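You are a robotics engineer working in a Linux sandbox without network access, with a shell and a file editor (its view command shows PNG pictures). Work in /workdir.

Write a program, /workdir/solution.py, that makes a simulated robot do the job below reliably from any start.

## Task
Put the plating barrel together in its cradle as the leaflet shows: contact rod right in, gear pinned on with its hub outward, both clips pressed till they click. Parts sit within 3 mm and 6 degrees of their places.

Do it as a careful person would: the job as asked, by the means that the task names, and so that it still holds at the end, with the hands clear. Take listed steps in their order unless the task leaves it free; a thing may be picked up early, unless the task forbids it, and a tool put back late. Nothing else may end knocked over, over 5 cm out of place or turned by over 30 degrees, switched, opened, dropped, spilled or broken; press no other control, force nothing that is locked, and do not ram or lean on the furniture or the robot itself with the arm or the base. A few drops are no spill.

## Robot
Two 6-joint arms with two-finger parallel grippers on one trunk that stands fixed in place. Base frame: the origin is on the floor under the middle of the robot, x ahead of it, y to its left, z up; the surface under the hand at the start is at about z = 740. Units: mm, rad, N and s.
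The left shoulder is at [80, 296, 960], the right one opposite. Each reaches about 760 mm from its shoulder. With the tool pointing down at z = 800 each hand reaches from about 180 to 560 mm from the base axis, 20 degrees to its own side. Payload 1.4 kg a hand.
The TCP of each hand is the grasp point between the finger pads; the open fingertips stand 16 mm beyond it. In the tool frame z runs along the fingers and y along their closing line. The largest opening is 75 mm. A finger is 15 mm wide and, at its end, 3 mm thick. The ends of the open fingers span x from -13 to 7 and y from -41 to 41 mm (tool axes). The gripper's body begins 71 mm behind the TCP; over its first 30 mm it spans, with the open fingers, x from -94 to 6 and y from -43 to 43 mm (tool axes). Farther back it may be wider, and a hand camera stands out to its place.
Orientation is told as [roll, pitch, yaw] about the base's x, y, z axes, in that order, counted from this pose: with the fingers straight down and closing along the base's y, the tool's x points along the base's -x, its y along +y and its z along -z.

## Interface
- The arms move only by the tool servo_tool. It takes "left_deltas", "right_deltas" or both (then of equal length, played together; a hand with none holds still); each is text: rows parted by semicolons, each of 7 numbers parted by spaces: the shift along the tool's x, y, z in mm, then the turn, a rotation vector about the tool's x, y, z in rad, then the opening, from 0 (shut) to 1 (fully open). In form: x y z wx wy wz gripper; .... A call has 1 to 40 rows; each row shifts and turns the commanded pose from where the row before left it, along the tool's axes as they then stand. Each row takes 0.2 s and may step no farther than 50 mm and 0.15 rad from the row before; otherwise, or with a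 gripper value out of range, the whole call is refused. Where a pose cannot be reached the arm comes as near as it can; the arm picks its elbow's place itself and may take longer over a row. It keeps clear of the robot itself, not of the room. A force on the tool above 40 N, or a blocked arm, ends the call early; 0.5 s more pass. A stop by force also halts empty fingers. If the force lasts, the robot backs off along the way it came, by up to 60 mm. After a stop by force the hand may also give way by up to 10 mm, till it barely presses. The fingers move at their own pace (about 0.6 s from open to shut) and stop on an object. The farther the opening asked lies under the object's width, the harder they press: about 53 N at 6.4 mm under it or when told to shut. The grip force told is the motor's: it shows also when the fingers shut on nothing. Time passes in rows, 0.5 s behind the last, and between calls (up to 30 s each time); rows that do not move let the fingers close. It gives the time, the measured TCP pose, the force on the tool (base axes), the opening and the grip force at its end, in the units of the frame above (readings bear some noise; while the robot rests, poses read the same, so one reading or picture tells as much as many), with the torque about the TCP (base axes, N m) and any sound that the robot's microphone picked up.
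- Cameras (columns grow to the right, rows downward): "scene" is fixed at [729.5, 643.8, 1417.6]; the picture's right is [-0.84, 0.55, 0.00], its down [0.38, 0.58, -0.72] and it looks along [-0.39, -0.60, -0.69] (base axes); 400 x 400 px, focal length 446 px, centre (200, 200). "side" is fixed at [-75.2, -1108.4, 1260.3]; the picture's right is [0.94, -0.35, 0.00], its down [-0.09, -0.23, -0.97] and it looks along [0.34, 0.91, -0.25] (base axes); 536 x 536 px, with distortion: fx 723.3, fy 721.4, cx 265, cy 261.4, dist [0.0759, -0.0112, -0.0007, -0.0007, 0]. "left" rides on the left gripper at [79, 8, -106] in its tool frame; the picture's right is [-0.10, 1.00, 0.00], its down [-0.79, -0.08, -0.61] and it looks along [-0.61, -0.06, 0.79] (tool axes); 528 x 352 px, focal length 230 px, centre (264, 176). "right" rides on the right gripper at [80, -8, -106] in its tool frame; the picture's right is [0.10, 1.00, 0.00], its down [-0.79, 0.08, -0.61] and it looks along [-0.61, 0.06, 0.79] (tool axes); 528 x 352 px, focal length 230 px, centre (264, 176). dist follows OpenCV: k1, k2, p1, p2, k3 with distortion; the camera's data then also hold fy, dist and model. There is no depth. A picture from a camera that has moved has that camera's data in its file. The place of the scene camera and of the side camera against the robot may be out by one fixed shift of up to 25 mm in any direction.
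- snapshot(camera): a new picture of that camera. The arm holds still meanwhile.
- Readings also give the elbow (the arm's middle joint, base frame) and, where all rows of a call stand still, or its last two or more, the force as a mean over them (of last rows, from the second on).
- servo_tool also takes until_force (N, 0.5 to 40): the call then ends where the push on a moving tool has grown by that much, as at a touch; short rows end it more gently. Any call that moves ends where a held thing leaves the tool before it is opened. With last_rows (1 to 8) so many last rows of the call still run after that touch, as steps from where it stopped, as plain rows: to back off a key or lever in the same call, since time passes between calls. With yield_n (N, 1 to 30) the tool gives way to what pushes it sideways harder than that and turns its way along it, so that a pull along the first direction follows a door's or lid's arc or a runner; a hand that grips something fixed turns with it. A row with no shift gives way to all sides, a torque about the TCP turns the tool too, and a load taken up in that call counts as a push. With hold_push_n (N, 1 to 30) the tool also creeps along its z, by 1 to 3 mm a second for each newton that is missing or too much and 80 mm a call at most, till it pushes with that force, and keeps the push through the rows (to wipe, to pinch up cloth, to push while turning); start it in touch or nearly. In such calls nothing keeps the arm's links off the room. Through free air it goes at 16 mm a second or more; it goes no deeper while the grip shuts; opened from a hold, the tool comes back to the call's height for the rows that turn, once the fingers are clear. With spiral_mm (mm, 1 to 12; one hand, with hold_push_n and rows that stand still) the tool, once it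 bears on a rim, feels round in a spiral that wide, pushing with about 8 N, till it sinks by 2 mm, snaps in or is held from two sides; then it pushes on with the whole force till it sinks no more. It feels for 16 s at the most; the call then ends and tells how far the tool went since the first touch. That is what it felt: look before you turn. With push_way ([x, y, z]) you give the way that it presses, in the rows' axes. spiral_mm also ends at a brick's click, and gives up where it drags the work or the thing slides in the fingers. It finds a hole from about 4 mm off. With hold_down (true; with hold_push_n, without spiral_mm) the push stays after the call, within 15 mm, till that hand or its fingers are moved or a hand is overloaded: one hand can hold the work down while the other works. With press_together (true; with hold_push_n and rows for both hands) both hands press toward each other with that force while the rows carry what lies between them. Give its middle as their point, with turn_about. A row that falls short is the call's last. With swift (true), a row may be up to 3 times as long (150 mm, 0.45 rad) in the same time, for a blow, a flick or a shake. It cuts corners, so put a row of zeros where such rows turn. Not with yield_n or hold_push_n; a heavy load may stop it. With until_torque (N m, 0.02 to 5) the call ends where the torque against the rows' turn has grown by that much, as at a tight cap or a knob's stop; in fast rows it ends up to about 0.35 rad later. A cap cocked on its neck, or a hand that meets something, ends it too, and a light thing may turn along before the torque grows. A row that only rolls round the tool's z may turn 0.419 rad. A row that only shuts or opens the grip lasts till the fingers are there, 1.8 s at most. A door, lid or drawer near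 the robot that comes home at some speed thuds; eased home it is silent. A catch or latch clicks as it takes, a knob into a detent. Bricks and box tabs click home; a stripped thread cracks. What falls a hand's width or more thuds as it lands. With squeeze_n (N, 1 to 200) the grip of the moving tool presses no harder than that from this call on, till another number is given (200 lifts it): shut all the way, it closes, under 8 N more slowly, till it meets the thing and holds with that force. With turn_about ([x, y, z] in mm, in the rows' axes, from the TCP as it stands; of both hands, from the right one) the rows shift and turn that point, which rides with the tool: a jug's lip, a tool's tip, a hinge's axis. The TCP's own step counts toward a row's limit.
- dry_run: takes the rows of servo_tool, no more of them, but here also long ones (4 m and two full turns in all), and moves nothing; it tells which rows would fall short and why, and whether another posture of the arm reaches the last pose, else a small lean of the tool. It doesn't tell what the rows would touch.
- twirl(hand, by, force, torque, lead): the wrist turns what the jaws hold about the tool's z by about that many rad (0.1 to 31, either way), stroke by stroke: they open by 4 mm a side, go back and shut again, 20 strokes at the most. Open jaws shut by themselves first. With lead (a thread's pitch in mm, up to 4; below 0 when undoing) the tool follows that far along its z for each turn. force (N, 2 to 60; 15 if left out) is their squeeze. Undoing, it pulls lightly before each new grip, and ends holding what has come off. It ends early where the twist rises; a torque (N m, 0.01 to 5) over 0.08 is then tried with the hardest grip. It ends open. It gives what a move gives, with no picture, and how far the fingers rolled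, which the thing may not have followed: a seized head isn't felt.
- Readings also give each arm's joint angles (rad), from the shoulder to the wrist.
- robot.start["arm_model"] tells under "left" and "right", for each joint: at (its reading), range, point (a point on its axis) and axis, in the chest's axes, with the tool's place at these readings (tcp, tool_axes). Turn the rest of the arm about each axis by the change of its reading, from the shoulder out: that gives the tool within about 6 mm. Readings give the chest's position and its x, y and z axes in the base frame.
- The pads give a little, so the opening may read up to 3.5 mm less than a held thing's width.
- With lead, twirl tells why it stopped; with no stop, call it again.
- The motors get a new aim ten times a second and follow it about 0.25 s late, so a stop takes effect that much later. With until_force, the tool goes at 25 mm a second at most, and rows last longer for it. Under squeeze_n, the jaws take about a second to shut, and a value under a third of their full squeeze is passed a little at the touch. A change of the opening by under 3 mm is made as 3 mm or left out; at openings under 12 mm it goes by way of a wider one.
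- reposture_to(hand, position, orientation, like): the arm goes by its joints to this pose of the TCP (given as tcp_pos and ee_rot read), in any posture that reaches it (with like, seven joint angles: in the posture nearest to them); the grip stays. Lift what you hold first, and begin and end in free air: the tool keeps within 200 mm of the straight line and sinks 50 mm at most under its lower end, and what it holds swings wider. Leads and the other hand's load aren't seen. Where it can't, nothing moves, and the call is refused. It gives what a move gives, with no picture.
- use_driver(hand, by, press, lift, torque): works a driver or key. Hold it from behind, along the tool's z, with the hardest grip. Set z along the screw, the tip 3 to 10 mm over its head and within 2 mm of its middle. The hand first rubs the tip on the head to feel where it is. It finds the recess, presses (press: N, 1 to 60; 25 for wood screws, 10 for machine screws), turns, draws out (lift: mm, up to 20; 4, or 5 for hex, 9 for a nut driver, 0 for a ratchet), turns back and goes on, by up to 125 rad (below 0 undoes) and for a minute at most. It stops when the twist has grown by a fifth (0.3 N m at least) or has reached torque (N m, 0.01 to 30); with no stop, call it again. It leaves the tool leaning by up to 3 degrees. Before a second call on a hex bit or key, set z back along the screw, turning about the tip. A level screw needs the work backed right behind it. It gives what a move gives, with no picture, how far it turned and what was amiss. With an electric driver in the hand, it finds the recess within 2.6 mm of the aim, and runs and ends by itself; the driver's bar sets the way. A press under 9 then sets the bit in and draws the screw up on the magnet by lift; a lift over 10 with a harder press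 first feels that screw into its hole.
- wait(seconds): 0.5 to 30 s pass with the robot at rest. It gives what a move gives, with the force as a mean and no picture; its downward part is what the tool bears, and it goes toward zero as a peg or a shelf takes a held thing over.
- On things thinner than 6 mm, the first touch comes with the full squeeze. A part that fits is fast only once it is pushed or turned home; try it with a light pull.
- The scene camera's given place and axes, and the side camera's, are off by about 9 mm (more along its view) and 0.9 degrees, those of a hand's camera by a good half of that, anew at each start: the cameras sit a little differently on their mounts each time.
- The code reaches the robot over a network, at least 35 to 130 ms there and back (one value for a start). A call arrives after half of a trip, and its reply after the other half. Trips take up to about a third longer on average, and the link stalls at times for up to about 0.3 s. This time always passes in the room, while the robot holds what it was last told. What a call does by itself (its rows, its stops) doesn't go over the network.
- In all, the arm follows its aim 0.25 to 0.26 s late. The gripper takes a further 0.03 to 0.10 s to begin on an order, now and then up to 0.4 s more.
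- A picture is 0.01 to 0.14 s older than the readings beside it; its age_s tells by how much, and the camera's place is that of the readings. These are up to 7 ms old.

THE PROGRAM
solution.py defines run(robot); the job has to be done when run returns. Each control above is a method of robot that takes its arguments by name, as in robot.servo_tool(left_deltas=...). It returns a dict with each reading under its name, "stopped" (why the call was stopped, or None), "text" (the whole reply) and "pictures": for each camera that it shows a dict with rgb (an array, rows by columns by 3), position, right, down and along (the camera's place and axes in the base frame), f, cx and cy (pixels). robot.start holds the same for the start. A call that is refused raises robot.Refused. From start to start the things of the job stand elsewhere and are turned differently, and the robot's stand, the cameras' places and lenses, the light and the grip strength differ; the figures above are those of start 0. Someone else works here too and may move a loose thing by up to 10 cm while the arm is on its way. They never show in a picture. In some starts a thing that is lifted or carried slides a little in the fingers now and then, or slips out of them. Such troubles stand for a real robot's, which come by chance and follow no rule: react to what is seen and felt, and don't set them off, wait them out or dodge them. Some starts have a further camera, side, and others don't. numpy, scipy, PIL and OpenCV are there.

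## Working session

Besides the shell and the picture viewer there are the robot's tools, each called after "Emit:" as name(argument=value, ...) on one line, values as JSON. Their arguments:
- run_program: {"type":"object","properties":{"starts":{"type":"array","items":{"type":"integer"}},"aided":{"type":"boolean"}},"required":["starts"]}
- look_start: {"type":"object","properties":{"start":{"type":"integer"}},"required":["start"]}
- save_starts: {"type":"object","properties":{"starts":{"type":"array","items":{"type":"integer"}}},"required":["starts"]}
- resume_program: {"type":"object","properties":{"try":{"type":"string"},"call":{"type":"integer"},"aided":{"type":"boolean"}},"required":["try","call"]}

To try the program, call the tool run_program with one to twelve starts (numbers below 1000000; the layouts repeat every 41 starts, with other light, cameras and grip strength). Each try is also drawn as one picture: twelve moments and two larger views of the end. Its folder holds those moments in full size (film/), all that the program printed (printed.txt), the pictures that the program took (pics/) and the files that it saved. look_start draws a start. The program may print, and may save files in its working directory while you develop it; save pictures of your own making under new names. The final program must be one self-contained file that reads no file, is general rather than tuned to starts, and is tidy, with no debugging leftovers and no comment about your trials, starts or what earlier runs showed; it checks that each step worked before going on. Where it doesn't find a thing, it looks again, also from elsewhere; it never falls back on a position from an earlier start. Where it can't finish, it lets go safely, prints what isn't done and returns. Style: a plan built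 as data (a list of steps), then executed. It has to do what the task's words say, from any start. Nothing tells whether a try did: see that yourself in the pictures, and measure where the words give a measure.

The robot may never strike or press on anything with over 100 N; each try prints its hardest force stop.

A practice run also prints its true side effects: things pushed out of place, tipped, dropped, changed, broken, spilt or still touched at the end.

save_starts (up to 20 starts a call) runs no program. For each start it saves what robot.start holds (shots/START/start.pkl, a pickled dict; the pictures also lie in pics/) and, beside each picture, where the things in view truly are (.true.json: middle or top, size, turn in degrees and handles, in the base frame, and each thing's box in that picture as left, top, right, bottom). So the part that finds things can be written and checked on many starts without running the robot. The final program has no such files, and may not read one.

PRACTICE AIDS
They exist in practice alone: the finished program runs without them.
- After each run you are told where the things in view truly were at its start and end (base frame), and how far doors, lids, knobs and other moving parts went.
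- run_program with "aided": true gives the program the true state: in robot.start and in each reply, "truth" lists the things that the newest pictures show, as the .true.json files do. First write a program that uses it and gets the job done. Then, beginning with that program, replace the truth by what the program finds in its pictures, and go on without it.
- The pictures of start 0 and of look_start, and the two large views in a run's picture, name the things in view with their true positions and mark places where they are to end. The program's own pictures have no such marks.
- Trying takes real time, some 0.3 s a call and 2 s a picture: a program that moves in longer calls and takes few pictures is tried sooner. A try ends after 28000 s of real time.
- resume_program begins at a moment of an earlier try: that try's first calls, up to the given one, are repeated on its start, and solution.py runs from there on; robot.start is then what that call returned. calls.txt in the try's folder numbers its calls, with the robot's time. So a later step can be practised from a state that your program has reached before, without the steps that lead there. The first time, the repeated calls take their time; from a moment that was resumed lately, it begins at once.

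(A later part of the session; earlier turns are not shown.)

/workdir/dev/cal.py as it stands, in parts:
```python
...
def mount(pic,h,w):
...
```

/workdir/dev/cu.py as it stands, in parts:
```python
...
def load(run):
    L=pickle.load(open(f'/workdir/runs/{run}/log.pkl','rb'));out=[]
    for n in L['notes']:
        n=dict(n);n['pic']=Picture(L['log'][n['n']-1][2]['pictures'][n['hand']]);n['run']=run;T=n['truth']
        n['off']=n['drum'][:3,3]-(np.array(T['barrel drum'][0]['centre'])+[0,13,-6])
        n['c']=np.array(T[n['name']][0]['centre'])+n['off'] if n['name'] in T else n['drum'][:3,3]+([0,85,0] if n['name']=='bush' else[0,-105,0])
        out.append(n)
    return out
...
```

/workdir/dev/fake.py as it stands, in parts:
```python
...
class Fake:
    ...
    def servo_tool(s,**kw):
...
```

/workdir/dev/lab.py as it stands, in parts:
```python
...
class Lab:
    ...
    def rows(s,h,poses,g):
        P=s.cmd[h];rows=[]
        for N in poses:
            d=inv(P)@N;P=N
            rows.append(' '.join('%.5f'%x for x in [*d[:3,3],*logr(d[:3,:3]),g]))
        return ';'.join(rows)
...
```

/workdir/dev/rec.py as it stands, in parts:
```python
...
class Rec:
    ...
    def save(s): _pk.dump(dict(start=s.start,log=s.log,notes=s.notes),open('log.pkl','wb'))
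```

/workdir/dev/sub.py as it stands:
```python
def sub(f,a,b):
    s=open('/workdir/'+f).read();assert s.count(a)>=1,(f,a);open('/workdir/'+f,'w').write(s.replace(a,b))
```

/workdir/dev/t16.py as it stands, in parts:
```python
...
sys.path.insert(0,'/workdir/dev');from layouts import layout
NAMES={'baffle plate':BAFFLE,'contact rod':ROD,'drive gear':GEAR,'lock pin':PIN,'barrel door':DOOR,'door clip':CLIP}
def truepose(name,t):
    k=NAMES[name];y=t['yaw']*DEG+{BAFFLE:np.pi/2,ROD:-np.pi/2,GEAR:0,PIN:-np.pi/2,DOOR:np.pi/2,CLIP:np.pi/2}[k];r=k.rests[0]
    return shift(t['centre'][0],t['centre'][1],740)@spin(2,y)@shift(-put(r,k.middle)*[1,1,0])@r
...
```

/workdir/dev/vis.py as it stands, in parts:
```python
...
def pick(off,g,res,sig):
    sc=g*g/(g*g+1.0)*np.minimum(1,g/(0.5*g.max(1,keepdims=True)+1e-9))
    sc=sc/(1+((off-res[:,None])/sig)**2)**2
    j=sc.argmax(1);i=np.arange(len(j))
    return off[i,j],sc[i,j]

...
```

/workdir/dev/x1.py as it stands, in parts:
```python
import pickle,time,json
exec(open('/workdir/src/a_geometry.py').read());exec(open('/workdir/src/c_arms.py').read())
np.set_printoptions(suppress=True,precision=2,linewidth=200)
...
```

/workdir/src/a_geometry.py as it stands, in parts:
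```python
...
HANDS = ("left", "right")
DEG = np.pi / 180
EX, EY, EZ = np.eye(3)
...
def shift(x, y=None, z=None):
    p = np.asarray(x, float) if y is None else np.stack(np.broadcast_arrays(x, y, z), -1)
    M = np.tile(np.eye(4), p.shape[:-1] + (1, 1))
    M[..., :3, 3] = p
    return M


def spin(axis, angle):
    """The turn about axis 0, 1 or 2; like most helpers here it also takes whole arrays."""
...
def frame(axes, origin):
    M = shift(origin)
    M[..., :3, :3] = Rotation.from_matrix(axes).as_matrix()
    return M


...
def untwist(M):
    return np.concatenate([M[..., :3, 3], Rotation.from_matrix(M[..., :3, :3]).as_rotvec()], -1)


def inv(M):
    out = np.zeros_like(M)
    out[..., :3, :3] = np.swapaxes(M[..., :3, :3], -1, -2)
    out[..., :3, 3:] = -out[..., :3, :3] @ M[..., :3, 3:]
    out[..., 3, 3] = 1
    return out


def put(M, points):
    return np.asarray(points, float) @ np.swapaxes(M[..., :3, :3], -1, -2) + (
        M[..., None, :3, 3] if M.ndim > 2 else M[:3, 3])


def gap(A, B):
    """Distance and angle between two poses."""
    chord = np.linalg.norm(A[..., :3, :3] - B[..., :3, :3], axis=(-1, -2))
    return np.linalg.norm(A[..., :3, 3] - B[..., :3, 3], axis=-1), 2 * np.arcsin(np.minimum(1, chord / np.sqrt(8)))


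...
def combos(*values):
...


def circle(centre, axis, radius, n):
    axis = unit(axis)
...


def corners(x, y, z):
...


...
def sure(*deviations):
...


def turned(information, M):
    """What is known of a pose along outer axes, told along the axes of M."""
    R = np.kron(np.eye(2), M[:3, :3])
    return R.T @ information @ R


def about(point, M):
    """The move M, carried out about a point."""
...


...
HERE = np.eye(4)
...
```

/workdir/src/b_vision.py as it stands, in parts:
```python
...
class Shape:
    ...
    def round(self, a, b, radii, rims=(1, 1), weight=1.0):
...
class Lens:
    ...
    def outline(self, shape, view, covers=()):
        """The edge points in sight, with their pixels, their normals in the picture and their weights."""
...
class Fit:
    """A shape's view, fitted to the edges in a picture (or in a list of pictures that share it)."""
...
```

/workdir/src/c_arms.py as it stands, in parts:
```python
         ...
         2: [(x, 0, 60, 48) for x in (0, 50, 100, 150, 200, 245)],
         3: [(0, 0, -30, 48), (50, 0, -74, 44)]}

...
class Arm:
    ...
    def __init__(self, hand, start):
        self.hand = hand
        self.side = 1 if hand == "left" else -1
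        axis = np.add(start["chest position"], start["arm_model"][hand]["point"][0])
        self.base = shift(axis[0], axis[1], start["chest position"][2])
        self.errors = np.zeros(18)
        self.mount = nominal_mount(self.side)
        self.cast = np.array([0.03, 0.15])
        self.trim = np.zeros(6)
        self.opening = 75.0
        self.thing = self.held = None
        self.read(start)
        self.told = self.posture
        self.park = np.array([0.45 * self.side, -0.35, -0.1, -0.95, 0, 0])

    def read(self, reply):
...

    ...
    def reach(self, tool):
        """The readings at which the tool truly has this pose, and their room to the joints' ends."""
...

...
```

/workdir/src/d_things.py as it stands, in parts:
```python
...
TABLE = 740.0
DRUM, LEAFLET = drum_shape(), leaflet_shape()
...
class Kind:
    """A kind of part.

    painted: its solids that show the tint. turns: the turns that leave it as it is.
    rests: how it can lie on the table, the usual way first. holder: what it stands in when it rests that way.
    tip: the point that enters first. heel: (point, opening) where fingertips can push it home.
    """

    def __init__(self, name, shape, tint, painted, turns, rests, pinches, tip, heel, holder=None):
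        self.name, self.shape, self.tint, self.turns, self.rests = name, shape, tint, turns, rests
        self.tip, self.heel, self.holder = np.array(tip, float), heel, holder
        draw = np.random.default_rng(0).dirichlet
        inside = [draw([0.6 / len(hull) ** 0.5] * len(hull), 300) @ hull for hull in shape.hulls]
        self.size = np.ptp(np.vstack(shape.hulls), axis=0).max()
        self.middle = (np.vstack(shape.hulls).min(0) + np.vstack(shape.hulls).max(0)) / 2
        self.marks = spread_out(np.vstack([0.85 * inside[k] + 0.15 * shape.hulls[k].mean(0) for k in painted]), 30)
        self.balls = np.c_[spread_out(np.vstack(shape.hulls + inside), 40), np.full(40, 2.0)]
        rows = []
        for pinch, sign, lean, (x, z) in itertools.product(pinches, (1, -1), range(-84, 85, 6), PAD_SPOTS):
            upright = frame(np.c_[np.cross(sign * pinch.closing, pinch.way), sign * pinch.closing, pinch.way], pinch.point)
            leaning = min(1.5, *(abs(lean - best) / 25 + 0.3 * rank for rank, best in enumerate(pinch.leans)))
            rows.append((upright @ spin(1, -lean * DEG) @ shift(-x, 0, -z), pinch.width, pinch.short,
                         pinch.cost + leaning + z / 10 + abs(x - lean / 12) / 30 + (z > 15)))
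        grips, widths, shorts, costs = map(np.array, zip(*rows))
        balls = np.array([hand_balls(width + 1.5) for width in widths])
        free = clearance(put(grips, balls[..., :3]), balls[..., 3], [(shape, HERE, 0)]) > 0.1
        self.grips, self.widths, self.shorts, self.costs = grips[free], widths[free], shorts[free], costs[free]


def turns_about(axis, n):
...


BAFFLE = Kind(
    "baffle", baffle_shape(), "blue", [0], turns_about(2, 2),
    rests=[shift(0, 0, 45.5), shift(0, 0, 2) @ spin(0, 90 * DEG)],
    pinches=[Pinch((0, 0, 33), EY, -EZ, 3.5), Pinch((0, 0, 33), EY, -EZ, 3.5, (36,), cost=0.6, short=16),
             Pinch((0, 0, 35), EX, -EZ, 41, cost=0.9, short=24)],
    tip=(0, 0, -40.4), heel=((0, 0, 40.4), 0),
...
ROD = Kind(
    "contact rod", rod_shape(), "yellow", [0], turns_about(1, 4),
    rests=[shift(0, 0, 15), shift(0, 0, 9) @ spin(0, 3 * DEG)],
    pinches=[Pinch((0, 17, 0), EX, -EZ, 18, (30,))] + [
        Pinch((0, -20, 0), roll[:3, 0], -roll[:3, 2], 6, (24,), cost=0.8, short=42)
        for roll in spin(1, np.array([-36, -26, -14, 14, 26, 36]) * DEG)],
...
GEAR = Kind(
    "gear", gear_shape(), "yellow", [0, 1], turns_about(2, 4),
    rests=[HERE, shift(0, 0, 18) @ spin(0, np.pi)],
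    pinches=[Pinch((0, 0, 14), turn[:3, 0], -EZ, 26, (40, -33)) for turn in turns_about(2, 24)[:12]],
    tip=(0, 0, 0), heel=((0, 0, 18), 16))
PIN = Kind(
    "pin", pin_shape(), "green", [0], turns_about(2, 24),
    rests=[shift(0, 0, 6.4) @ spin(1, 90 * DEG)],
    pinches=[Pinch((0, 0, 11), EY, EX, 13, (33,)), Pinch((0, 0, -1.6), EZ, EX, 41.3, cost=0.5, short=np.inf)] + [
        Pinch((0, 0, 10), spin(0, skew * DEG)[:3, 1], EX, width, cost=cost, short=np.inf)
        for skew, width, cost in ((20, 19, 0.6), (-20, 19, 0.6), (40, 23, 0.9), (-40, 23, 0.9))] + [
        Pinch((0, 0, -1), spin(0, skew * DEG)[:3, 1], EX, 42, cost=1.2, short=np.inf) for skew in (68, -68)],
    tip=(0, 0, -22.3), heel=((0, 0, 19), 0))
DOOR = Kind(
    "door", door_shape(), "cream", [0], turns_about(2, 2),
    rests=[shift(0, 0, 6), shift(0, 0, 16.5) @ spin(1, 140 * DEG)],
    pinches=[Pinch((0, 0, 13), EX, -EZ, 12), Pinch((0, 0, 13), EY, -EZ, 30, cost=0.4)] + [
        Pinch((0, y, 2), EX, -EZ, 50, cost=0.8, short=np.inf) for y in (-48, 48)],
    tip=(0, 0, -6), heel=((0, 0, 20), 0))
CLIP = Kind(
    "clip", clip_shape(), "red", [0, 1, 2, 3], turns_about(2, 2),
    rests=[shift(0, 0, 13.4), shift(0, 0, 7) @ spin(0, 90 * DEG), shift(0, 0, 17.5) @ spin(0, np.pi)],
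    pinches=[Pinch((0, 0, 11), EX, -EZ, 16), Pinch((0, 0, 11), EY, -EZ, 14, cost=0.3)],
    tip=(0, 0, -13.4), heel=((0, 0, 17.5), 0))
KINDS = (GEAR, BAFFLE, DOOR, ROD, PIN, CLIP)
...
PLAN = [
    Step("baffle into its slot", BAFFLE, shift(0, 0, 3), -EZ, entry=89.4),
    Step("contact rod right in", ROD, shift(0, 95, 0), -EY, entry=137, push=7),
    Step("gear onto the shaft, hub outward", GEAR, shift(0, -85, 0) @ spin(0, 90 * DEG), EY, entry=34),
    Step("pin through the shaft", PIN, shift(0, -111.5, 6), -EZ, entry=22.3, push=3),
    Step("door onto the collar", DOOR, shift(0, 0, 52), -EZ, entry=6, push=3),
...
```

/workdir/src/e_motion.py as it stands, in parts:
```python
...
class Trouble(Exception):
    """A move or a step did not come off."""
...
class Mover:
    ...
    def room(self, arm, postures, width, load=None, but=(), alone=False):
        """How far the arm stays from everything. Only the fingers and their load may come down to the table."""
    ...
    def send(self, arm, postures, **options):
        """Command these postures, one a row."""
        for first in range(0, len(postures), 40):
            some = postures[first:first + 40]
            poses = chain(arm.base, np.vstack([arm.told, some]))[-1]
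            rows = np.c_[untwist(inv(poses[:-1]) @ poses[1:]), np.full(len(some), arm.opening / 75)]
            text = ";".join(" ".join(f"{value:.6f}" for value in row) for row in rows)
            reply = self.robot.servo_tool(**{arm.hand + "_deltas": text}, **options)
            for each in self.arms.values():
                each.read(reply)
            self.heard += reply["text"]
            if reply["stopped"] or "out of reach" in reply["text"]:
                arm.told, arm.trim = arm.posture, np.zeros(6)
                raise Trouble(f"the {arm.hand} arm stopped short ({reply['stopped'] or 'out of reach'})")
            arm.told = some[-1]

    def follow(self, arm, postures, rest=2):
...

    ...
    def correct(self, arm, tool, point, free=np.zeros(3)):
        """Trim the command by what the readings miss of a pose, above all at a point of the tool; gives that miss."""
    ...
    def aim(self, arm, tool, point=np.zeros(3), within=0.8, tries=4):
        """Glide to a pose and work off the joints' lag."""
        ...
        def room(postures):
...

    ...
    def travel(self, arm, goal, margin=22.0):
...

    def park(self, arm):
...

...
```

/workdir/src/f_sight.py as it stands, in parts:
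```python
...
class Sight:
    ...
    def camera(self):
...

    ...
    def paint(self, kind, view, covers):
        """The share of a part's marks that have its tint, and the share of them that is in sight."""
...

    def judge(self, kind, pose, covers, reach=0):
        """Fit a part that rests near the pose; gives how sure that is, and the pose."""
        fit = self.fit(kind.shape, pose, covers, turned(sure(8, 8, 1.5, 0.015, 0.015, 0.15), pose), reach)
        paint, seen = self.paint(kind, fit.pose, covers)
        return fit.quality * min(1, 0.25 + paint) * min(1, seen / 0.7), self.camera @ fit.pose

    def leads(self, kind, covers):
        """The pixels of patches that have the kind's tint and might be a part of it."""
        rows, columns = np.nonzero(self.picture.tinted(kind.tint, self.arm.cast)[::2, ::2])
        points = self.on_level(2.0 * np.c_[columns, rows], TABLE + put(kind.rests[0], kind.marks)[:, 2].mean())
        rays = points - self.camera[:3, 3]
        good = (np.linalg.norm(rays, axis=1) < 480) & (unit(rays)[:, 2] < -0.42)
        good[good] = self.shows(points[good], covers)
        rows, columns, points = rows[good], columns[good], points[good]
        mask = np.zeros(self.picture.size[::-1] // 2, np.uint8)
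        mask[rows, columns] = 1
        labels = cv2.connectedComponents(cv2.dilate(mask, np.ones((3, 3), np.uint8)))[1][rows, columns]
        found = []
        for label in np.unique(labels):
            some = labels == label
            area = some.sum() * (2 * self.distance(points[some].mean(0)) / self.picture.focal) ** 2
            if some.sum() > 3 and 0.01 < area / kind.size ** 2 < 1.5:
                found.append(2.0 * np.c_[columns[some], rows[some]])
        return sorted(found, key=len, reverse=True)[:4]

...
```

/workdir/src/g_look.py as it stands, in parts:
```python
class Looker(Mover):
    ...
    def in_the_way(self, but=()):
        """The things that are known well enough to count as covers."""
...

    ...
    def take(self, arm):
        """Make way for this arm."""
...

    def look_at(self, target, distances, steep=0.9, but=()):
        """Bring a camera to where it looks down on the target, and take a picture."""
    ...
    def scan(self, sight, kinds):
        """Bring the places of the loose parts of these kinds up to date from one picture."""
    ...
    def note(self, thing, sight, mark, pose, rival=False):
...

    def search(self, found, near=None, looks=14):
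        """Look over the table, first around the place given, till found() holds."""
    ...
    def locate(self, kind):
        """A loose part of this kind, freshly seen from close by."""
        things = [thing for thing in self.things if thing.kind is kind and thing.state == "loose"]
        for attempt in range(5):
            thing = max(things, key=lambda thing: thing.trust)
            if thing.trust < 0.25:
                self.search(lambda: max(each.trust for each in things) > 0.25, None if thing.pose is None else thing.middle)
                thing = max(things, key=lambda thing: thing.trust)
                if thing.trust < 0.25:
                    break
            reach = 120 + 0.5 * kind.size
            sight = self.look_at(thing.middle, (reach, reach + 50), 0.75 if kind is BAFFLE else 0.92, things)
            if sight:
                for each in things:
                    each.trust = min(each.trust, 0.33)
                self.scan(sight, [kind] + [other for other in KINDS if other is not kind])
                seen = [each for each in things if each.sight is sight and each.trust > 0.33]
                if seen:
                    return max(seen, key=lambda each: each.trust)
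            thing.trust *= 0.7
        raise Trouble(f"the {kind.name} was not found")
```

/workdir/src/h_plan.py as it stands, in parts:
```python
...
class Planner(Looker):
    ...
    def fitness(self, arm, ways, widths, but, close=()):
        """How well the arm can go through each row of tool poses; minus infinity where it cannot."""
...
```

View /workdir/v/m.png

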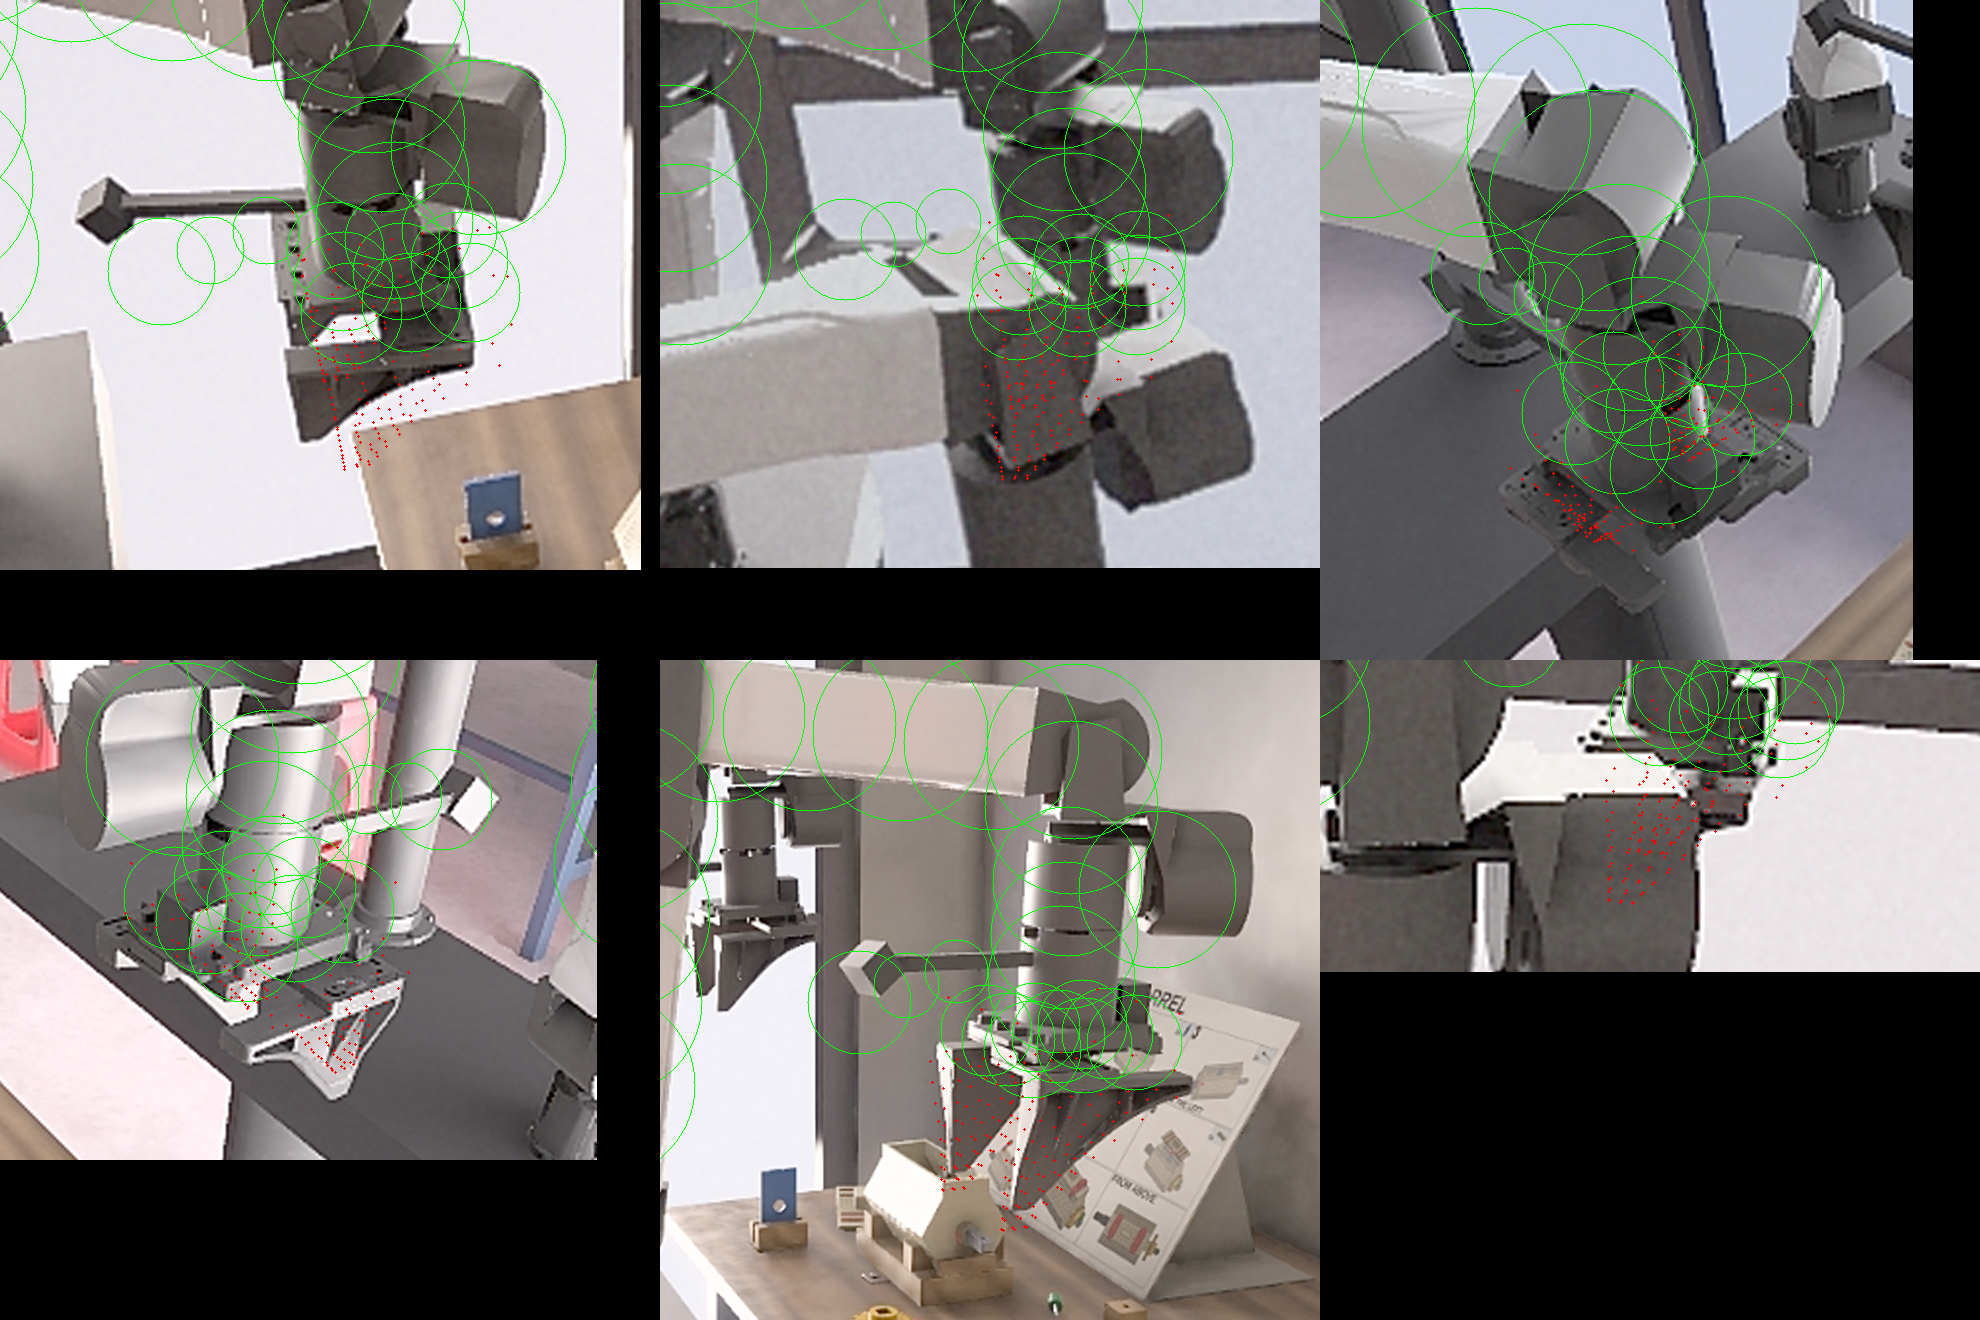

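```bash
cd /workdir && python - <<'E'
exec(open('/workdir/dev/sub.py').read())
s=open('/workdir/src/c_arms.py').read();a=s.index('PALM =');b=s.index('LIMBS')
sub('src/c_arms.py',s[a:b],'''PALM = np.array([(x, y, -84, 19) for x in (-80, -56, -32, -8) for y in (-29, 0, 29)]
                + [(x, y, z, 6.6) for x in (-91, 3) for y in (-40, 0, 40) for z in (-71, -98)]
                + [(-44, 0, z, 36) for z in (-115, -140, -170, -195)] + [(-82, 0, -108, 17)]
                + [(87, y, -117, 20) for y in (-7, 7)] + [(x, 0, -119, 15.5) for x in (8, 32, 56)], float)
''')
sub('src/c_arms.py','3: [(0, 0, -30, 48), (50, 0, -74, 44)]','3: [(0, 0, -30, 48), (62, 0, -74, 46)]')
E
export OMP_NUM_THREADS=1 OPENBLAS_NUM_THREADS=1; python dev/t22.py '[10,20,25,28]' | sed 's/np.float64//g' | grep -A1 right
```

```text
10 0 right axis 174.0 676 49 3 [(160, 18, -40, 14, (0.3)), (170, 24, -40, 14, (0.26)), (160, 24, -40, 13, (0.49)), (180, 30, -30, 12, (0.16)), (150, 12, -40, 11, (0.35)), (170, 30, -30, 11, (0.36)), (100, -24, -20, 10, (0.16)), (250, 48, 0, 10, (0.13))]
    roll0 [(240, 42), (240, 48), (250, 48)]
--
10 3 right axis 174.0 676 40 3 [(160, 18, -40, 14, (0.3)), (170, 24, -40, 13, (0.26)), (160, 24, -40, 12, (0.49)), (100, -24, -20, 10, (0.16)), (150, 18, -40, 10, (0.5)), (250, 48, 0, 9, (0.13)), (150, 12, -40, 9, (0.35)), (110, -24, -30, 9, (0.3))]
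    roll0 [(240, 42), (240, 48), (250, 48)]
--
20 0 right axis -159.0 969 52 0 [(200, 42, -40, 9, (0.27)), (110, -12, -20, 5, (0.1)), (140, 0, -30, 5, (0.08)), (110, -18, -20, 5, (0.04)), (120, -12, -30, 4, (0.42)), (210, 42, -30, 4, (0.17)), (130, -12, -30, 4, (0.05)), (310, 30, 30, 4, (0.32))]
    roll0 []
--
20 3 right axis -159.0 969 43 0 [(200, 42, -40, 9, (0.27)), (110, -12, -20, 5, (0.1)), (140, 0, -30, 5, (0.08)), (110, -18, -20, 5, (0.04)), (120, -12, -30, 4, (0.42)), (210, 42, -30, 4, (0.17)), (130, -12, -30, 4, (0.05)), (180, 30, -40, 4, (0.45))]
    roll0 []
--
25 0 right axis 87.0 910 30 2 [(100, -24, -20, 9, (0.32)), (160, 12, -40, 9, (0.21)), (150, 0, -40, 9, (0.03)), (180, 30, -40, 8, (0.36)), (170, 18, -40, 8, (0.1)), (170, 24, -40, 7, (0.41)), (180, 42, -40, 7, (0.74)), (170, 24, -30, 6, (0.32))]
    roll0 [(250, 42), (250, 48)]
--
25 3 right axis 87.0 910 19 2 [(180, 30, -40, 8, (0.36)), (170, 18, -40, 8, (0.1)), (170, 24, -40, 7, (0.41)), (180, 36, -40, 5, (0.58)), (110, -24, -30, 5, (0.43)), (100, -24, -20, 5, (0.32)), (110, -18, -30, 4, (0.46)), (250, 48, 0, 4, (0.31))]
    roll0 [(250, 42), (250, 48)]
28 0 right axis 127.0 155 8 0 [(90, -12, -40, 28, (0.14)), (90, -18, -40, 28, (0.18)), (90, -6, -40, 28, (0.08)), (80, -12, -40, 23, (0.07)), (80, -6, -40, 17, (0.12)), (120, 30, -40, 6, (0.07)), (270, 42, 40, 3, (0.25)), (270, 36, 40, 1, (0.17))]
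    roll0 []
28 3 right axis 127.0 155 8 0 [(90, -12, -40, 28, (0.14)), (90, -18, -40, 28, (0.18)), (90, -6, -40, 28, (0.08)), (80, -12, -40, 23, (0.07)), (80, -6, -40, 17, (0.12)), (120, 30, -40, 6, (0.07)), (270, 42, 40, 3, (0.25)), (270, 36, 40, 1, (0.17))]
    roll0 []
```

```bash
cd /workdir && cat > src/i_handle.py <<'E'


# ---------------------------------------------------------------- taking parts up and setting them down

class Handler(Planner):
    PADS = np.array([0.0, 0.0, 10.0])

    def miss(self, arm, tool, point):
        return put(tool, point) - put(arm.tool(), point)

    def back_out(self, arm):
        """Leave a tight place by the straight way that was noted on going in."""
        way_out, arm.way_out = arm.way_out, None
        if way_out is not None:
            self.glide(arm, way_out)

    def relax(self, arm):
        """Stop pressing on anything."""
        arm.trim = np.zeros(6)
        self.follow(arm, np.array([arm.posture]), rest=1)

    def lower(self, arm, tool, point):
        """Come down to a pose from above; gives how far above it the hand was held up."""
        self.aim(arm, shift(0, 0, 20) @ tool, point, tries=2)
        for height in (13, 7, 3, 0):
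            goal = shift(0, 0, height) @ tool
            self.glide(arm, goal, rest=0)
            lag = -self.miss(arm, goal, point)[2]
            if lag > 3:
                break
            self.correct(arm, goal, point, EZ)
        return height + lag

    def take_up(self, thing, choice):
        arm, kind = choice.arm, thing.kind
        grip, width = kind.grips[choice.grip], kind.widths[choice.grip]
        above = arm.reach(shift(0, 0, self.LIFT) @ thing.pose @ grip)[0]
        self.take(arm)
        arm.opening = next((wide for wide in (75, 60, 45) if wide > width + self.SPARE
                            and self.room(arm, above[None], wide, but=[thing])[0] > 6), width + self.SPARE)
        self.travel(arm, above)
        sight = self.snap(arm)
        mark, pose = sight.judge(kind, thing.pose, sight.covers(self.in_the_way([thing])), 6)
        far, turn = gap(pose, thing.pose)
        if mark < 0.28 or far > 8 or turn > 0.15:
            thing.trust *= 0.5
            self.scan(sight, [kind])
            raise Trouble(f"the {kind.name} is not where it was")
        thing.pose = pose
        tool = shift(0, 0, -0.8) @ pose @ grip
        arm.opening, arm.way_out = width + self.SPARE, shift(0, 0, self.LIFT) @ tool
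        if self.lower(arm, tool, self.PADS) > 4.5:
            raise Trouble(f"the fingers met something above the {kind.name}")
        x, _, z = inv(grip)[:3, :3] @ inv(pose)[:3, :3] @ self.miss(arm, pose @ grip, self.PADS)
        self.grip(arm, 0)
        thing.moved = True
        if not (width - 4.5 < arm.width < width + 2.5 or np.isinf(kind.shorts[choice.grip]) and 8 < arm.width < 53):
            self.grip(arm, max(width + self.SPARE, arm.width + 6))
            raise Trouble(f"the fingers missed the {kind.name}")
        thing.state, arm.thing, arm.held, arm.gripped = "held", thing, shift(x, 0, z) @ inv(grip), arm.width
        self.back_out(arm)
        self.see_held(self.snap(arm))

    def see_held(self, sight):
        """Bring the part's pose in the hand up to date; it may have slid along the pads."""
        arm = sight.arm
        kind, eye = arm.thing.kind, inv(arm.mount)
        covers, view = sight.covers(self.in_the_way(), 0.0), eye @ arm.held
        prior = turned(sure(2, 0.6, 2, 0.025, 0.05, 0.025), shift(-self.PADS) @ arm.held)
        x, z, turn = combos(np.arange(-9, 9.1, 1.5), np.arange(-6, 12.1, 1.5), np.arange(-0.4, 0.41, 0.025))
        slides = eye @ shift(x, 0, z) @ about(self.PADS, spin(1, turn)) @ arm.mount
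        fits = [Fit(kind.shape, sight.picture, covers, guess, guess, prior, (2.5, 1.5, 1, 0.7, 0.5))
                for guess in [view] + sight.picture.search(kind.shape, view, slides, covers)]
        marks = [fit.quality * min(1, 0.4 + sight.paint(kind, fit.pose, covers)[0]) for fit in fits]
        best = int(np.argmax(np.array(marks) * np.r_[1.12, np.ones(len(fits) - 1)]))
        if marks[best] > 0.2:
            arm.held = arm.mount @ fits[best].pose
        return marks[best]

    def let_go(self, arm, spare):
        """Open the fingers and back out; the part stays where it is."""
        thing = arm.thing
        self.relax(arm)
        thing.pose, thing.state, arm.thing = arm.tool() @ arm.held, "loose", None
        self.grip(arm, arm.width + 2 + spare)
        self.back_out(arm)

    def set_down(self, arm, pose):
        tool = shift(0, 0, -1) @ pose @ inv(arm.held)
        above = shift(0, 0, self.LIFT) @ tool
        self.travel(arm, arm.reach(above)[0])
        arm.way_out = above
        self.lower(arm, tool, self.PADS)
        arm.thing.trust = 0.4
        self.let_go(arm, self.SPARE - 2)

    def recover(self):
        """After trouble: note what was lost, and bring the hands into free air."""
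        for arm in self.arms.values():
            if arm.thing and (arm.width < 0.6 * arm.gripped or "left the tool" in self.heard):
                thing, arm.thing = arm.thing, None
                fallen = put(arm.tool() @ arm.held, thing.kind.middle)
                thing.pose, thing.state, thing.trust = shift(fallen[0], fallen[1], TABLE) @ thing.kind.rests[-1], "loose", 0.0
            try:
                self.back_out(arm)
            except Trouble as trouble:
                print(trouble)
        self.heard = ""
E
cat > src/j_assemble.py <<'E'


# ---------------------------------------------------------------- putting parts in

class Assembler(Handler):
    TRIES = 8
    FEELERS = [(0, 0), (0, 0), (0.9, 0), (-0.9, 0), (0, 0.9), (0, -0.9), (1.3, 1.3), (-1.3, -1.3), (1.3, -1.3), (-1.3, 1.3)]

    def __init__(self, robot):
        super().__init__(robot)
        self.done = {}

    def see_drum(self, sight, step):
        """The drum's frame as this picture shows it; for a clip, by the door that it straddles."""
        arm = sight.arm
        held = [(arm.thing.kind.shape, sight.camera @ inv(arm.mount) @ arm.held)] if arm.thing else []
        covers = sight.covers(self.in_the_way(["drum"]) + held, 0.8)
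        fit = sight.fit(DRUM, self.drum, covers, sure(2, 2, 2, 0.01, 0.01, 0.01), 4)
        drum = sight.camera @ fit.pose if fit.quality > 0.25 else self.drum
        for under, door in self.done.items():
            if step.clicks and door.kind is DOOR:
                covers = sight.covers(self.in_the_way(["drum", door]) + held, 0.8)
                fit = sight.fit(DOOR.shape, drum @ under.seat, covers, sure(1, 1, 0.7, 0.008, 0.008, 0.012), 0)
                if fit.quality > 0.25:
                    drum = sight.camera @ fit.pose @ inv(under.seat)
        return drum

    def slide(self, arm, step, tool_at, point, start, end, mouth):
        """Go along the step's way in small strides, till the end or till something holds; gives the depth reached."""
        way, depth = self.drum[:3, :3] @ step.way, start
        while True:
            depth = max(end, depth - (2 if abs(depth - mouth) < 6 or depth < 7 else 4))
            self.glide(arm, tool_at(depth), rest=0)
            lag = self.miss(arm, tool_at(depth), point) @ way
            reached = depth + lag
            if depth <= end or lag > (3.5 if reached > mouth - 3 else max(3.5, step.push)):
                return reached
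            if step.clicks and "click" in self.heard:
                end = max(end, min(depth, reached) - 2)
            if reached > mouth + 1:
                self.correct(arm, tool_at(depth), point, way)

    def put_in(self, arm, step, seat, short):
        """Bring the held part to its seat, or as near as its grip allows, and let go."""
        kind, drum, aside = step.kind, self.drum, np.zeros(3)
        across = circle(np.zeros(3), step.way, 1, 4)[:2]

        def tool_at(depth):
            return drum @ shift(aside - depth * step.way) @ seat @ inv(arm.held)

        def measure():
            sight = self.snap(arm)
            self.see_held(sight)
            return self.see_drum(sight, step)

        self.travel(arm, arm.reach(tool_at(step.entry + self.HOVER))[0])
        drum = measure()
        for feeler in self.FEELERS:
            aside = feeler @ across
            arm.way_out = tool_at(step.entry + self.HOVER)
            self.aim(arm, tool_at(step.entry + 8), put(arm.held, kind.tip))
            drum = measure()
            self.aim(arm, tool_at(step.entry + 6), put(arm.held, kind.tip), 0.6)
            self.heard = ""
            reached = self.slide(arm, step, tool_at, put(arm.held, kind.tip), step.entry + 6, short or -step.push, step.entry)
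            if reached < short + 3:
                thing = arm.thing
                arm.way_out = tool_at(max(reached + 32, min(step.entry, 45)))
                self.let_go(arm, 5)
                thing.state, thing.trust = "placed", 1.0
                return
        raise Trouble(f"the {kind.name} would not go in")

    def inspect(self, step, thing):
        """Look at a part in its seat; gives its depth, or None where it is not seen on its way in."""
        kind = step.kind
        corners_ = put(self.drum @ step.seat, np.vstack(kind.shape.hulls))
        top = np.r_[put(self.drum @ step.seat, kind.heel[0])[:2], corners_[:, 2].max() + 2]
        sight = self.look_at(top, (150, 200), 0.7 if step.way[2] else 0.9, [thing])
        if sight is None:
            return None
        drum = self.see_drum(sight, step)
        others = [(DRUM, drum)] + [(other.kind.shape, drum @ inv(self.drum) @ other.pose)
                                   for other in self.done.values() if other is not thing]
        covers, back = sight.covers(others, -0.3), inv(sight.camera) @ drum
        prior = turned(sure(*(1.2 + 3 * np.abs(step.way)), 0.04, 0.04, 0.04), frame(step.seat[:3, :3], np.zeros(3)))
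        found = []
        for depth in np.arange(0, min(step.entry + 5, 64), 3.0):
            view = back @ shift(-depth * step.way) @ step.seat
            fit = Fit(kind.shape, sight.picture, covers, view, view, prior, (2, 1.2, 0.7, 0.5))
            found.append((fit.quality * min(1, 0.4 + sight.paint(kind, fit.pose, covers)[0]), inv(back) @ fit.pose))
        mark, pose = max(found, key=lambda each: each[0])
        off = pose[:3, 3] - step.seat[:3, 3]
        depth = -off @ step.way
        if mark < 0.25 or np.linalg.norm(off + depth * step.way) > 3.5 or gap(pose, step.seat)[1] > 0.15:
            return None
        thing.pose = self.drum @ pose
        return depth

    def press(self, step, thing, depth):
        """Push a part home with the fingertips."""
        heel, opening = step.kind.heel
        rolls, leans = combos(np.arange(24) * 15 * DEG, np.arange(-42, 73, 6) * DEG)
        tools = step.seat @ frame(np.c_[EY, np.cross(inv(step.seat)[:3, :3] @ step.way, EY), inv(step.seat)[:3, :3] @ step.way]
                                  if step.kind is not ROD else np.c_[EX, EZ, -EY], heel) @ spin(2, rolls) @ spin(1, -leans)
        tips = np.c_[np.where(leans > 0, 7.0, -6.5) * np.minimum(1, np.abs(leans) / 0.1), 0 * leans, 16.2 + 0 * leans]
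        tools = tools @ shift(-tips)
        ways = self.drum @ shift(-np.outer([0, depth + 4, depth + self.HOVER], step.way)) @ tools[:, None]
        close = ["drum"] + list(self.done.values())
        merits = [self.fitness(arm, ways, np.full(len(ways), opening), [thing], close) - np.abs(leans - 0.2)
                  for arm in self.arms.values()]
        hand, k = np.unravel_index(np.argmax(merits), (2, len(ways)))
        if merits[hand][k] == -np.inf:
            raise Trouble(f"no hand can press the {step.kind.name}")
        arm, drum = self.arms[HANDS[hand]], self.drum

        def tool_at(at):
            return drum @ shift(-at * step.way) @ tools[k]

        self.take(arm)
        arm.opening = opening
        self.travel(arm, arm.reach(tool_at(depth + self.HOVER))[0])
        drum = self.see_drum(self.snap(arm), step)
        arm.way_out, self.heard = tool_at(depth + self.HOVER), ""
        self.aim(arm, tool_at(depth + 6), tips[k])
        self.slide(arm, step, tool_at, tips[k], depth + 6, -step.push - 1, depth + 4)
        self.back_out(arm)

    def settle(self, step, thing):
        """See that a part that was put in is home; press it if it isn't."""
        for attempt in range(4):
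            depth = self.inspect(step, thing)
            if depth is None:
                depth = self.inspect(step, thing)
            if depth is None:
                thing.state, thing.trust = "loose", 0.0
                raise Trouble(f"the {step.kind.name} is not in its place")
            if depth < 1.6:
                return
            self.press(step, thing, depth)
        raise Trouble(f"the {step.kind.name} would not go home")

    def carry_out(self, step):
        thing = None
        for _ in range(self.TRIES):
            try:
                for arm in self.arms.values():
                    if arm.thing:
                        self.set_down(arm, arm.thing.pose)
                while thing is None or thing.state != "placed":
                    thing = self.locate(step.kind)
                    choice, direct = self.choose(thing, step)
                    self.take_up(thing, choice)
                    if direct:
                        self.put_in(choice.arm, step, choice.goal, step.kind.shorts[choice.grip])
                    else:
                        thing.detours += 1
                        self.set_down(choice.arm, choice.goal)
                self.settle(step, thing)
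                self.done[step] = thing
                return
            except Trouble as trouble:
                print(f"{step.name}: {trouble}")
                self.recover()
        raise Trouble(f"gave up on the {step.kind.name}")

    def finish(self):
        """Set down what is still held and take the hands away."""
        for arm in self.arms.values():
            for _ in range(2):
                try:
                    if arm.thing:
                        self.set_down(arm, arm.thing.pose)
                    self.park(arm)
                    break
                except Trouble as trouble:
                    print(trouble)
                    self.recover()


def run(robot):
    assembler = Assembler(robot)
    try:
        assembler.survey()
        for step in PLAN:
            assembler.carry_out(step)
    except Trouble as trouble:
        print(trouble)
    assembler.finish()
    undone = [step.name for step in PLAN if step not in assembler.done]
    print("Not done: " + "; ".join(undone) if undone else "The barrel is put together.")
E
python - <<'E'
exec(open('/workdir/dev/sub.py').read())
sub('src/a_geometry.py','''    """What is known of a pose along outer axes, told along the axes of M."""
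    R = np.kron(np.eye(2), M[:3, :3])
    return R.T @ information @ R
''','''    """What is known of a pose in an outer frame, told in the frame M."""
    R = np.kron(np.eye(2), M[:3, :3])
    R[:3, 3:] = np.cross(M[:3, 3], M[:3, :3].T).T
    return R.T @ information @ R
''')
sub('src/f_sight.py','''        fit = self.fit(kind.shape, pose, covers, turned(sure(8, 8, 1.5, 0.015, 0.015, 0.15), pose), reach)
''','''        prior = turned(sure(8, 8, 1.5, 0.015, 0.015, 0.15), shift(-put(pose, kind.middle)) @ pose)
        fit = self.fit(kind.shape, pose, covers, prior, reach)
''')
sub('src/f_sight.py','''    def leads(self''','''    def tell_apart(self, kind, pose, covers):
        """Judge a part against the poses in which it looks much the same."""
        return max((self.judge(kind, pose @ twin, covers) for twin in [HERE, *kind.twins]), key=lambda each: each[0])

    def leads(self''')
sub('src/c_arms.py','''        self.thing = self.held = None
''','''        self.thing = self.held = self.gripped = None
        self.way_out = None
''')
sub('src/d_things.py','''pinches, tip, heel, holder=None):''','''pinches, tip, heel, holder=None, twins=()):''')
sub('src/d_things.py','''self.tip, self.heel, self.holder = np.array(tip, float), heel, holder''','''self.tip, self.heel, self.holder, self.twins = np.array(tip, float), heel, holder, twins''')
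sub('src/d_things.py','''    tip: the point''','''    twins: moves after which it looks much the same, but isn't.
    tip: the point''')
sub('src/d_things.py','''heel=((0, 0, 18), 16))''','''heel=((0, 0, 18), 16), twins=turns_about(2, 28)[1:7])''')
sub('src/d_things.py','''heel=((0, 0, 19), 0))''','''heel=((0, 0, 19), 0), twins=[about((0, 0, 9.5), spin(0, np.pi))])''')
sub('src/g_look.py','''                    return max(seen, key=lambda each: each.trust)
''','''                    thing = max(seen, key=lambda each: each.trust)
                    thing.pose = sight.tell_apart(kind, thing.pose, sight.covers(self.in_the_way([thing])))[1]
                    return thing
''')
sub('src/e_motion.py','''            reply = self.robot.servo_tool(**{arm.hand + "_deltas": text}, **options)
''','''            try:
                reply = self.robot.servo_tool(**{arm.hand + "_deltas": text}, **options)
            except self.robot.Refused as refusal:
                raise Trouble(f"the {arm.hand} arm refused a move ({refusal})") from refusal
''')
E
cat > dev/fake2.py <<'E'
# offline stand-in with parts (no contact), to catch logic errors: python dev/fake2.py layout
exec(open('/workdir/dev/fake.py').read().split("if __name__")[0])
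exec(open('/workdir/dev/t16.py').read().split("if __name__")[0].split('layout\n',1)[1])
COL={BAFFLE:(70,120,220),ROD:(200,150,40),GEAR:(235,180,50),PIN:(50,140,70),DOOR:(225,222,195),CLIP:(215,55,50)}
class Fake2(Fake):
    def setup(s):
        s.th.setdefault('baffle plate',[dict(name='baffle plate',centre=s.D+[-120,130],yaw=-90)]);s.th.setdefault('contact rod',[dict(name='contact rod',centre=s.D+[100,173.5],yaw=90)])
        s.parts=[[NAMES[n],truepose(n,t),None] for n in NAMES for t in s.th.get(n,[])]
    def extra(s):
        o=[]
        for k,pose,_ in s.parts:
            for i,h in enumerate(k.shape.hulls): o.append((h,pose,(60,60,65) if k is ROD and i==2 else(180,180,180) if k is PIN and i else(215,55,50) if k is DOOR and i>2 else COL[k]))
            if k is GEAR: o.append((corners((-6.4,6.4),(-6.4,6.4),(18,18.05)),pose,(90,70,20)))
        return o
    def moved(s,a,opening):
        T=a.tool();mine=[p for p in s.parts if p[2] is not None and p[2][0] is a]
        if mine and opening>0: mine[0][2]=None;mine=[]
        if not mine and opening==0 and a.width>0:
            for p in s.parts:
                far,turn=gap(p[1]@p[0].grips,T);k=(far+100*turn).argmin()
                if far[k]<5: p[2]=(a,inv(T)@p[1],p[0].widths[k]-1);mine=[p];break
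        if mine: mine[0][1]=T@mine[0][2][1];a.width=mine[0][2][2]
        else: a.width=opening
if __name__=='__main__':
    exec(open('/workdir/dev/rec.py').read());exec(open('/workdir/dev/x4.py').read());os.makedirs('/tmp/f',exist_ok=True);os.chdir('/tmp/f');F=Fake2(int(sys.argv[1]));run(F);print(F.t,F.calls,F.pics)
E
cat > dev/x4.py <<'E'
# development only: traces
_run=run;_T0=_tm.process_time();_KN={BAFFLE:'baffle plate',ROD:'contact rod',GEAR:'drive gear',PIN:'lock pin',DOOR:'barrel door',CLIP:'door clip'}
_F=[];_Fi=Fit.__init__
def _fi(s,shape,pictures,covers,*a):
    _Fi(s,shape,pictures,covers,*a);s.shape,s.covers,s.picture=shape,covers,pictures;_F.append(s);del _F[:-60]
Fit.__init__=_fi
def _log(s,*a):
    with open('trace.txt','a') as f: print('%3d %4.0fs'%(len(s.robot.log),s.robot.t),*a,file=f)
def _over(s,sight,tag,pick):
    L=[f for f in _F if f.picture is sight.picture and pick(f)]
    if L:
        f=L[-1];s.robot.note(tag=tag,pic=sight.n,px=sight.picture.outline(f.shape,f.pose,f.covers)[1].astype(np.float32),q=f.quality,view=f.pose);return f
def _v(x,n=1): return '['+' '.join('%.*f'%(n,a) for a in x)+']'
def _d(A,B): x=untwist(inv(A)@B);return _v(x[:3])+_v(x[3:]/DEG)
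_As=Assembler
class Assembler(_As):
    def snap(s,arm):
        g=super().snap(arm);g.n=len(s.robot.log)-1;s.last=g
        s.robot.note(tag='snap',pic=g.n,hand=arm.hand,posture=g.posture,width=g.width,errors=arm.errors,mount=arm.mount,cast=arm.cast,drum=s.drum,held=arm.held if arm.thing else None,
            things=[(KINDS.index(t.kind),t.pose,t.trust,t.state) for t in s.things],fixtures={k:v[1] for k,v in s.fixtures.items()});return g
    def err(s,t):
        T=s.robot.truth
        if t.pose is None or _KN[t.kind] not in T or 'barrel drum' not in T: return ''
        if not hasattr(s,'off'): s.off=s.drum[:3,3]-(np.array(T['barrel drum'][0]['centre'])+[0,13,-6])
        return min((t.middle-s.off-np.r_[x['centre'],750][:3] for x in T[_KN[t.kind]]),key=np.linalg.norm).round(1)
    def survey(s):
        super().survey();_log(s,'survey cpu %.0f'%(_tm.process_time()-_T0),'drum',_v(s.drum[:3,3]),'leaflet %.2f'%s.leaflet_mark,_v((inv(s.drum)@s.fixtures['leaflet'][1])[:2,3],0),'q',_v([g.drum.quality if g.drum else 0 for g in s.sights[2:]],2),'cast',[_v(a.cast,2) for a in s.arms.values()])
        for t in s.things: _log(s,'  ',t.kind.name,'%.2f'%t.trust,'' if t.pose is None else _v(put(inv(s.drum),t.middle),0),s.err(t))
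    def locate(s,kind):
        t=super().locate(kind);_log(s,'locate',kind.name,'%.2f'%t.trust,_v(put(inv(s.drum),t.middle),0),s.err(t));_over(s,t.sight,'locate',lambda f:np.allclose(t.sight.camera@f.pose,t.pose));return t
    def choose(s,t,step):
        c,d=super().choose(t,step);k=t.kind;T=t.pose@k.grips[c.grip]
        _log(s,'choose',c.arm.hand,'direct' if d else 'detour','merit %.1f width %.0f lean %.0f spot'%(c.merit,k.widths[c.grip],np.degrees(np.arcsin(-T[2,0]))),'cpu %.0f'%(_tm.process_time()-_T0));s.cur=t;s.was=t.pose;return c,d
    def lower(s,arm,tool,point):
        if not arm.thing:
            f=_over(s,s.last,'pregrasp',lambda f:np.allclose(s.last.camera@f.pose,s.cur.pose));_log(s,' pregrasp q %.2f'%(f.quality if f else 0),_d(s.was,s.cur.pose),s.err(s.cur))
        h=super().lower(arm,tool,point);_log(s,' lower %.1f'%h,'miss',_v(s.miss(arm,tool,point)),'F',_v(arm.force,0));return h
    def grip(s,arm,o,**k): super().grip(arm,o,**k);_log(s,' grip %.0f -> %.1f'%(o,arm.width))
    def see_held(s,g):
        a=g.arm;H=a.held;m=super().see_held(g);_over(s,g,'held',lambda f:np.allclose(a.mount@f.pose,a.held));k=a.thing.kind
        _log(s,' held %.2f'%m,'tip',_v(put(a.held,k.tip)-put(H,k.tip)),'turn',_v(untwist(a.held@inv(H))[3:]/DEG),'w %.1f'%a.width);return m
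    def see_drum(s,g,step):
        D=super().see_drum(g,step);L=[f for f in _F if f.picture is g.picture and f.shape is DRUM];f=max(L,key=lambda f:f.quality*min(1,f.amount/100)**.5);_over(s,g,'drum',lambda x:x is f)
        e=_over(s,g,'door',lambda f:f.shape is DOOR.shape) if step.clicks else None;p=put(step.seat,step.kind.tip)-step.entry*step.way
        _log(s,' drum %.2f/%.0f'%(f.quality,f.amount),'door %.2f'%e.quality if e else '','mouth',_v(put(D,p)-put(s.drum,p)),_v(untwist(inv(s.drum)@D)[3:]/DEG));s.D=D;return D
    def slide(s,arm,step,tool_at,point,start,end,mouth,**k):
        g=s.glide;rows=[];way=s.drum[:3,:3]@step.way
        def glide(arm,tool,*a,**kw):
            g(arm,tool,*a,**kw);m=s.miss(arm,tool,point);d=(put(tool_at(0),point)-put(tool,point))@way;r=s.robot.log[-1][2]
            rows.append('%.0f:%.1f%s%s'%(d,d+m@way,_v(np.delete(-m,np.abs(way).argmax())),'F%.0f'%(-arm.force@way))+('*' if 'click' in r['text'] else ''))
        s.glide=glide
        try: return super().slide(arm,step,tool_at,point,start,end,mouth,**k)
        finally:
            del s.glide;_log(s,' slide',' '.join(rows if len(rows)<16 else rows[:9]+['..']+rows[-5:]));s.robot.note(tag='slide',rows=rows)
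    def inspect(s,step,t):
        d=super().inspect(step,t);g=s.last;back=inv(g.camera)@s.D;L=[f for f in _F if f.picture is g.picture and f.shape is step.kind.shape]
        if L:
            f=max(L,key=lambda f:f.quality*min(1,.4+g.paint(step.kind,f.pose,f.covers)[0]));_over(s,g,'inspect',lambda x:x is f);P=inv(back)@f.pose
            tr=[(np.round(np.array(x['centre'])+getattr(s,'off',0)-s.drum[:3,3],1).tolist(),x['yaw'],x.get('tilt')) for x in s.robot.truth.get(_KN[step.kind],[]) if len(x['centre'])==3]
            _log(s,'inspect',None if d is None else '%.1f'%d,'q %.2f'%f.quality,_v(P[:3,3]-step.seat[:3,3]),_v(untwist(P@inv(step.seat))[3:]/DEG),tr)
        return d
    def press(s,*a): _log(s,'press');super().press(*a)
    def recover(s):
        _log(s,'TROUBLE',repr(__import__('sys').exc_info()[1]));super().recover()
def run(robot):
    R=Rec(robot)
    try: _run(R)
    finally: R.save();print('t %.0f cpu %.0f'%(R.t,_tm.process_time()-_T0))
E
export OMP_NUM_THREADS=1 OPENBLAS_NUM_THREADS=1; rm -f /tmp/f/trace.txt; time python dev/fake2.py 2; cut -c1-220 /tmp/f/trace.txt
```

```text
Still running in the background as job /tmp/bash_jobs.1000/8d8e282d2e5e (pid 4110).
```

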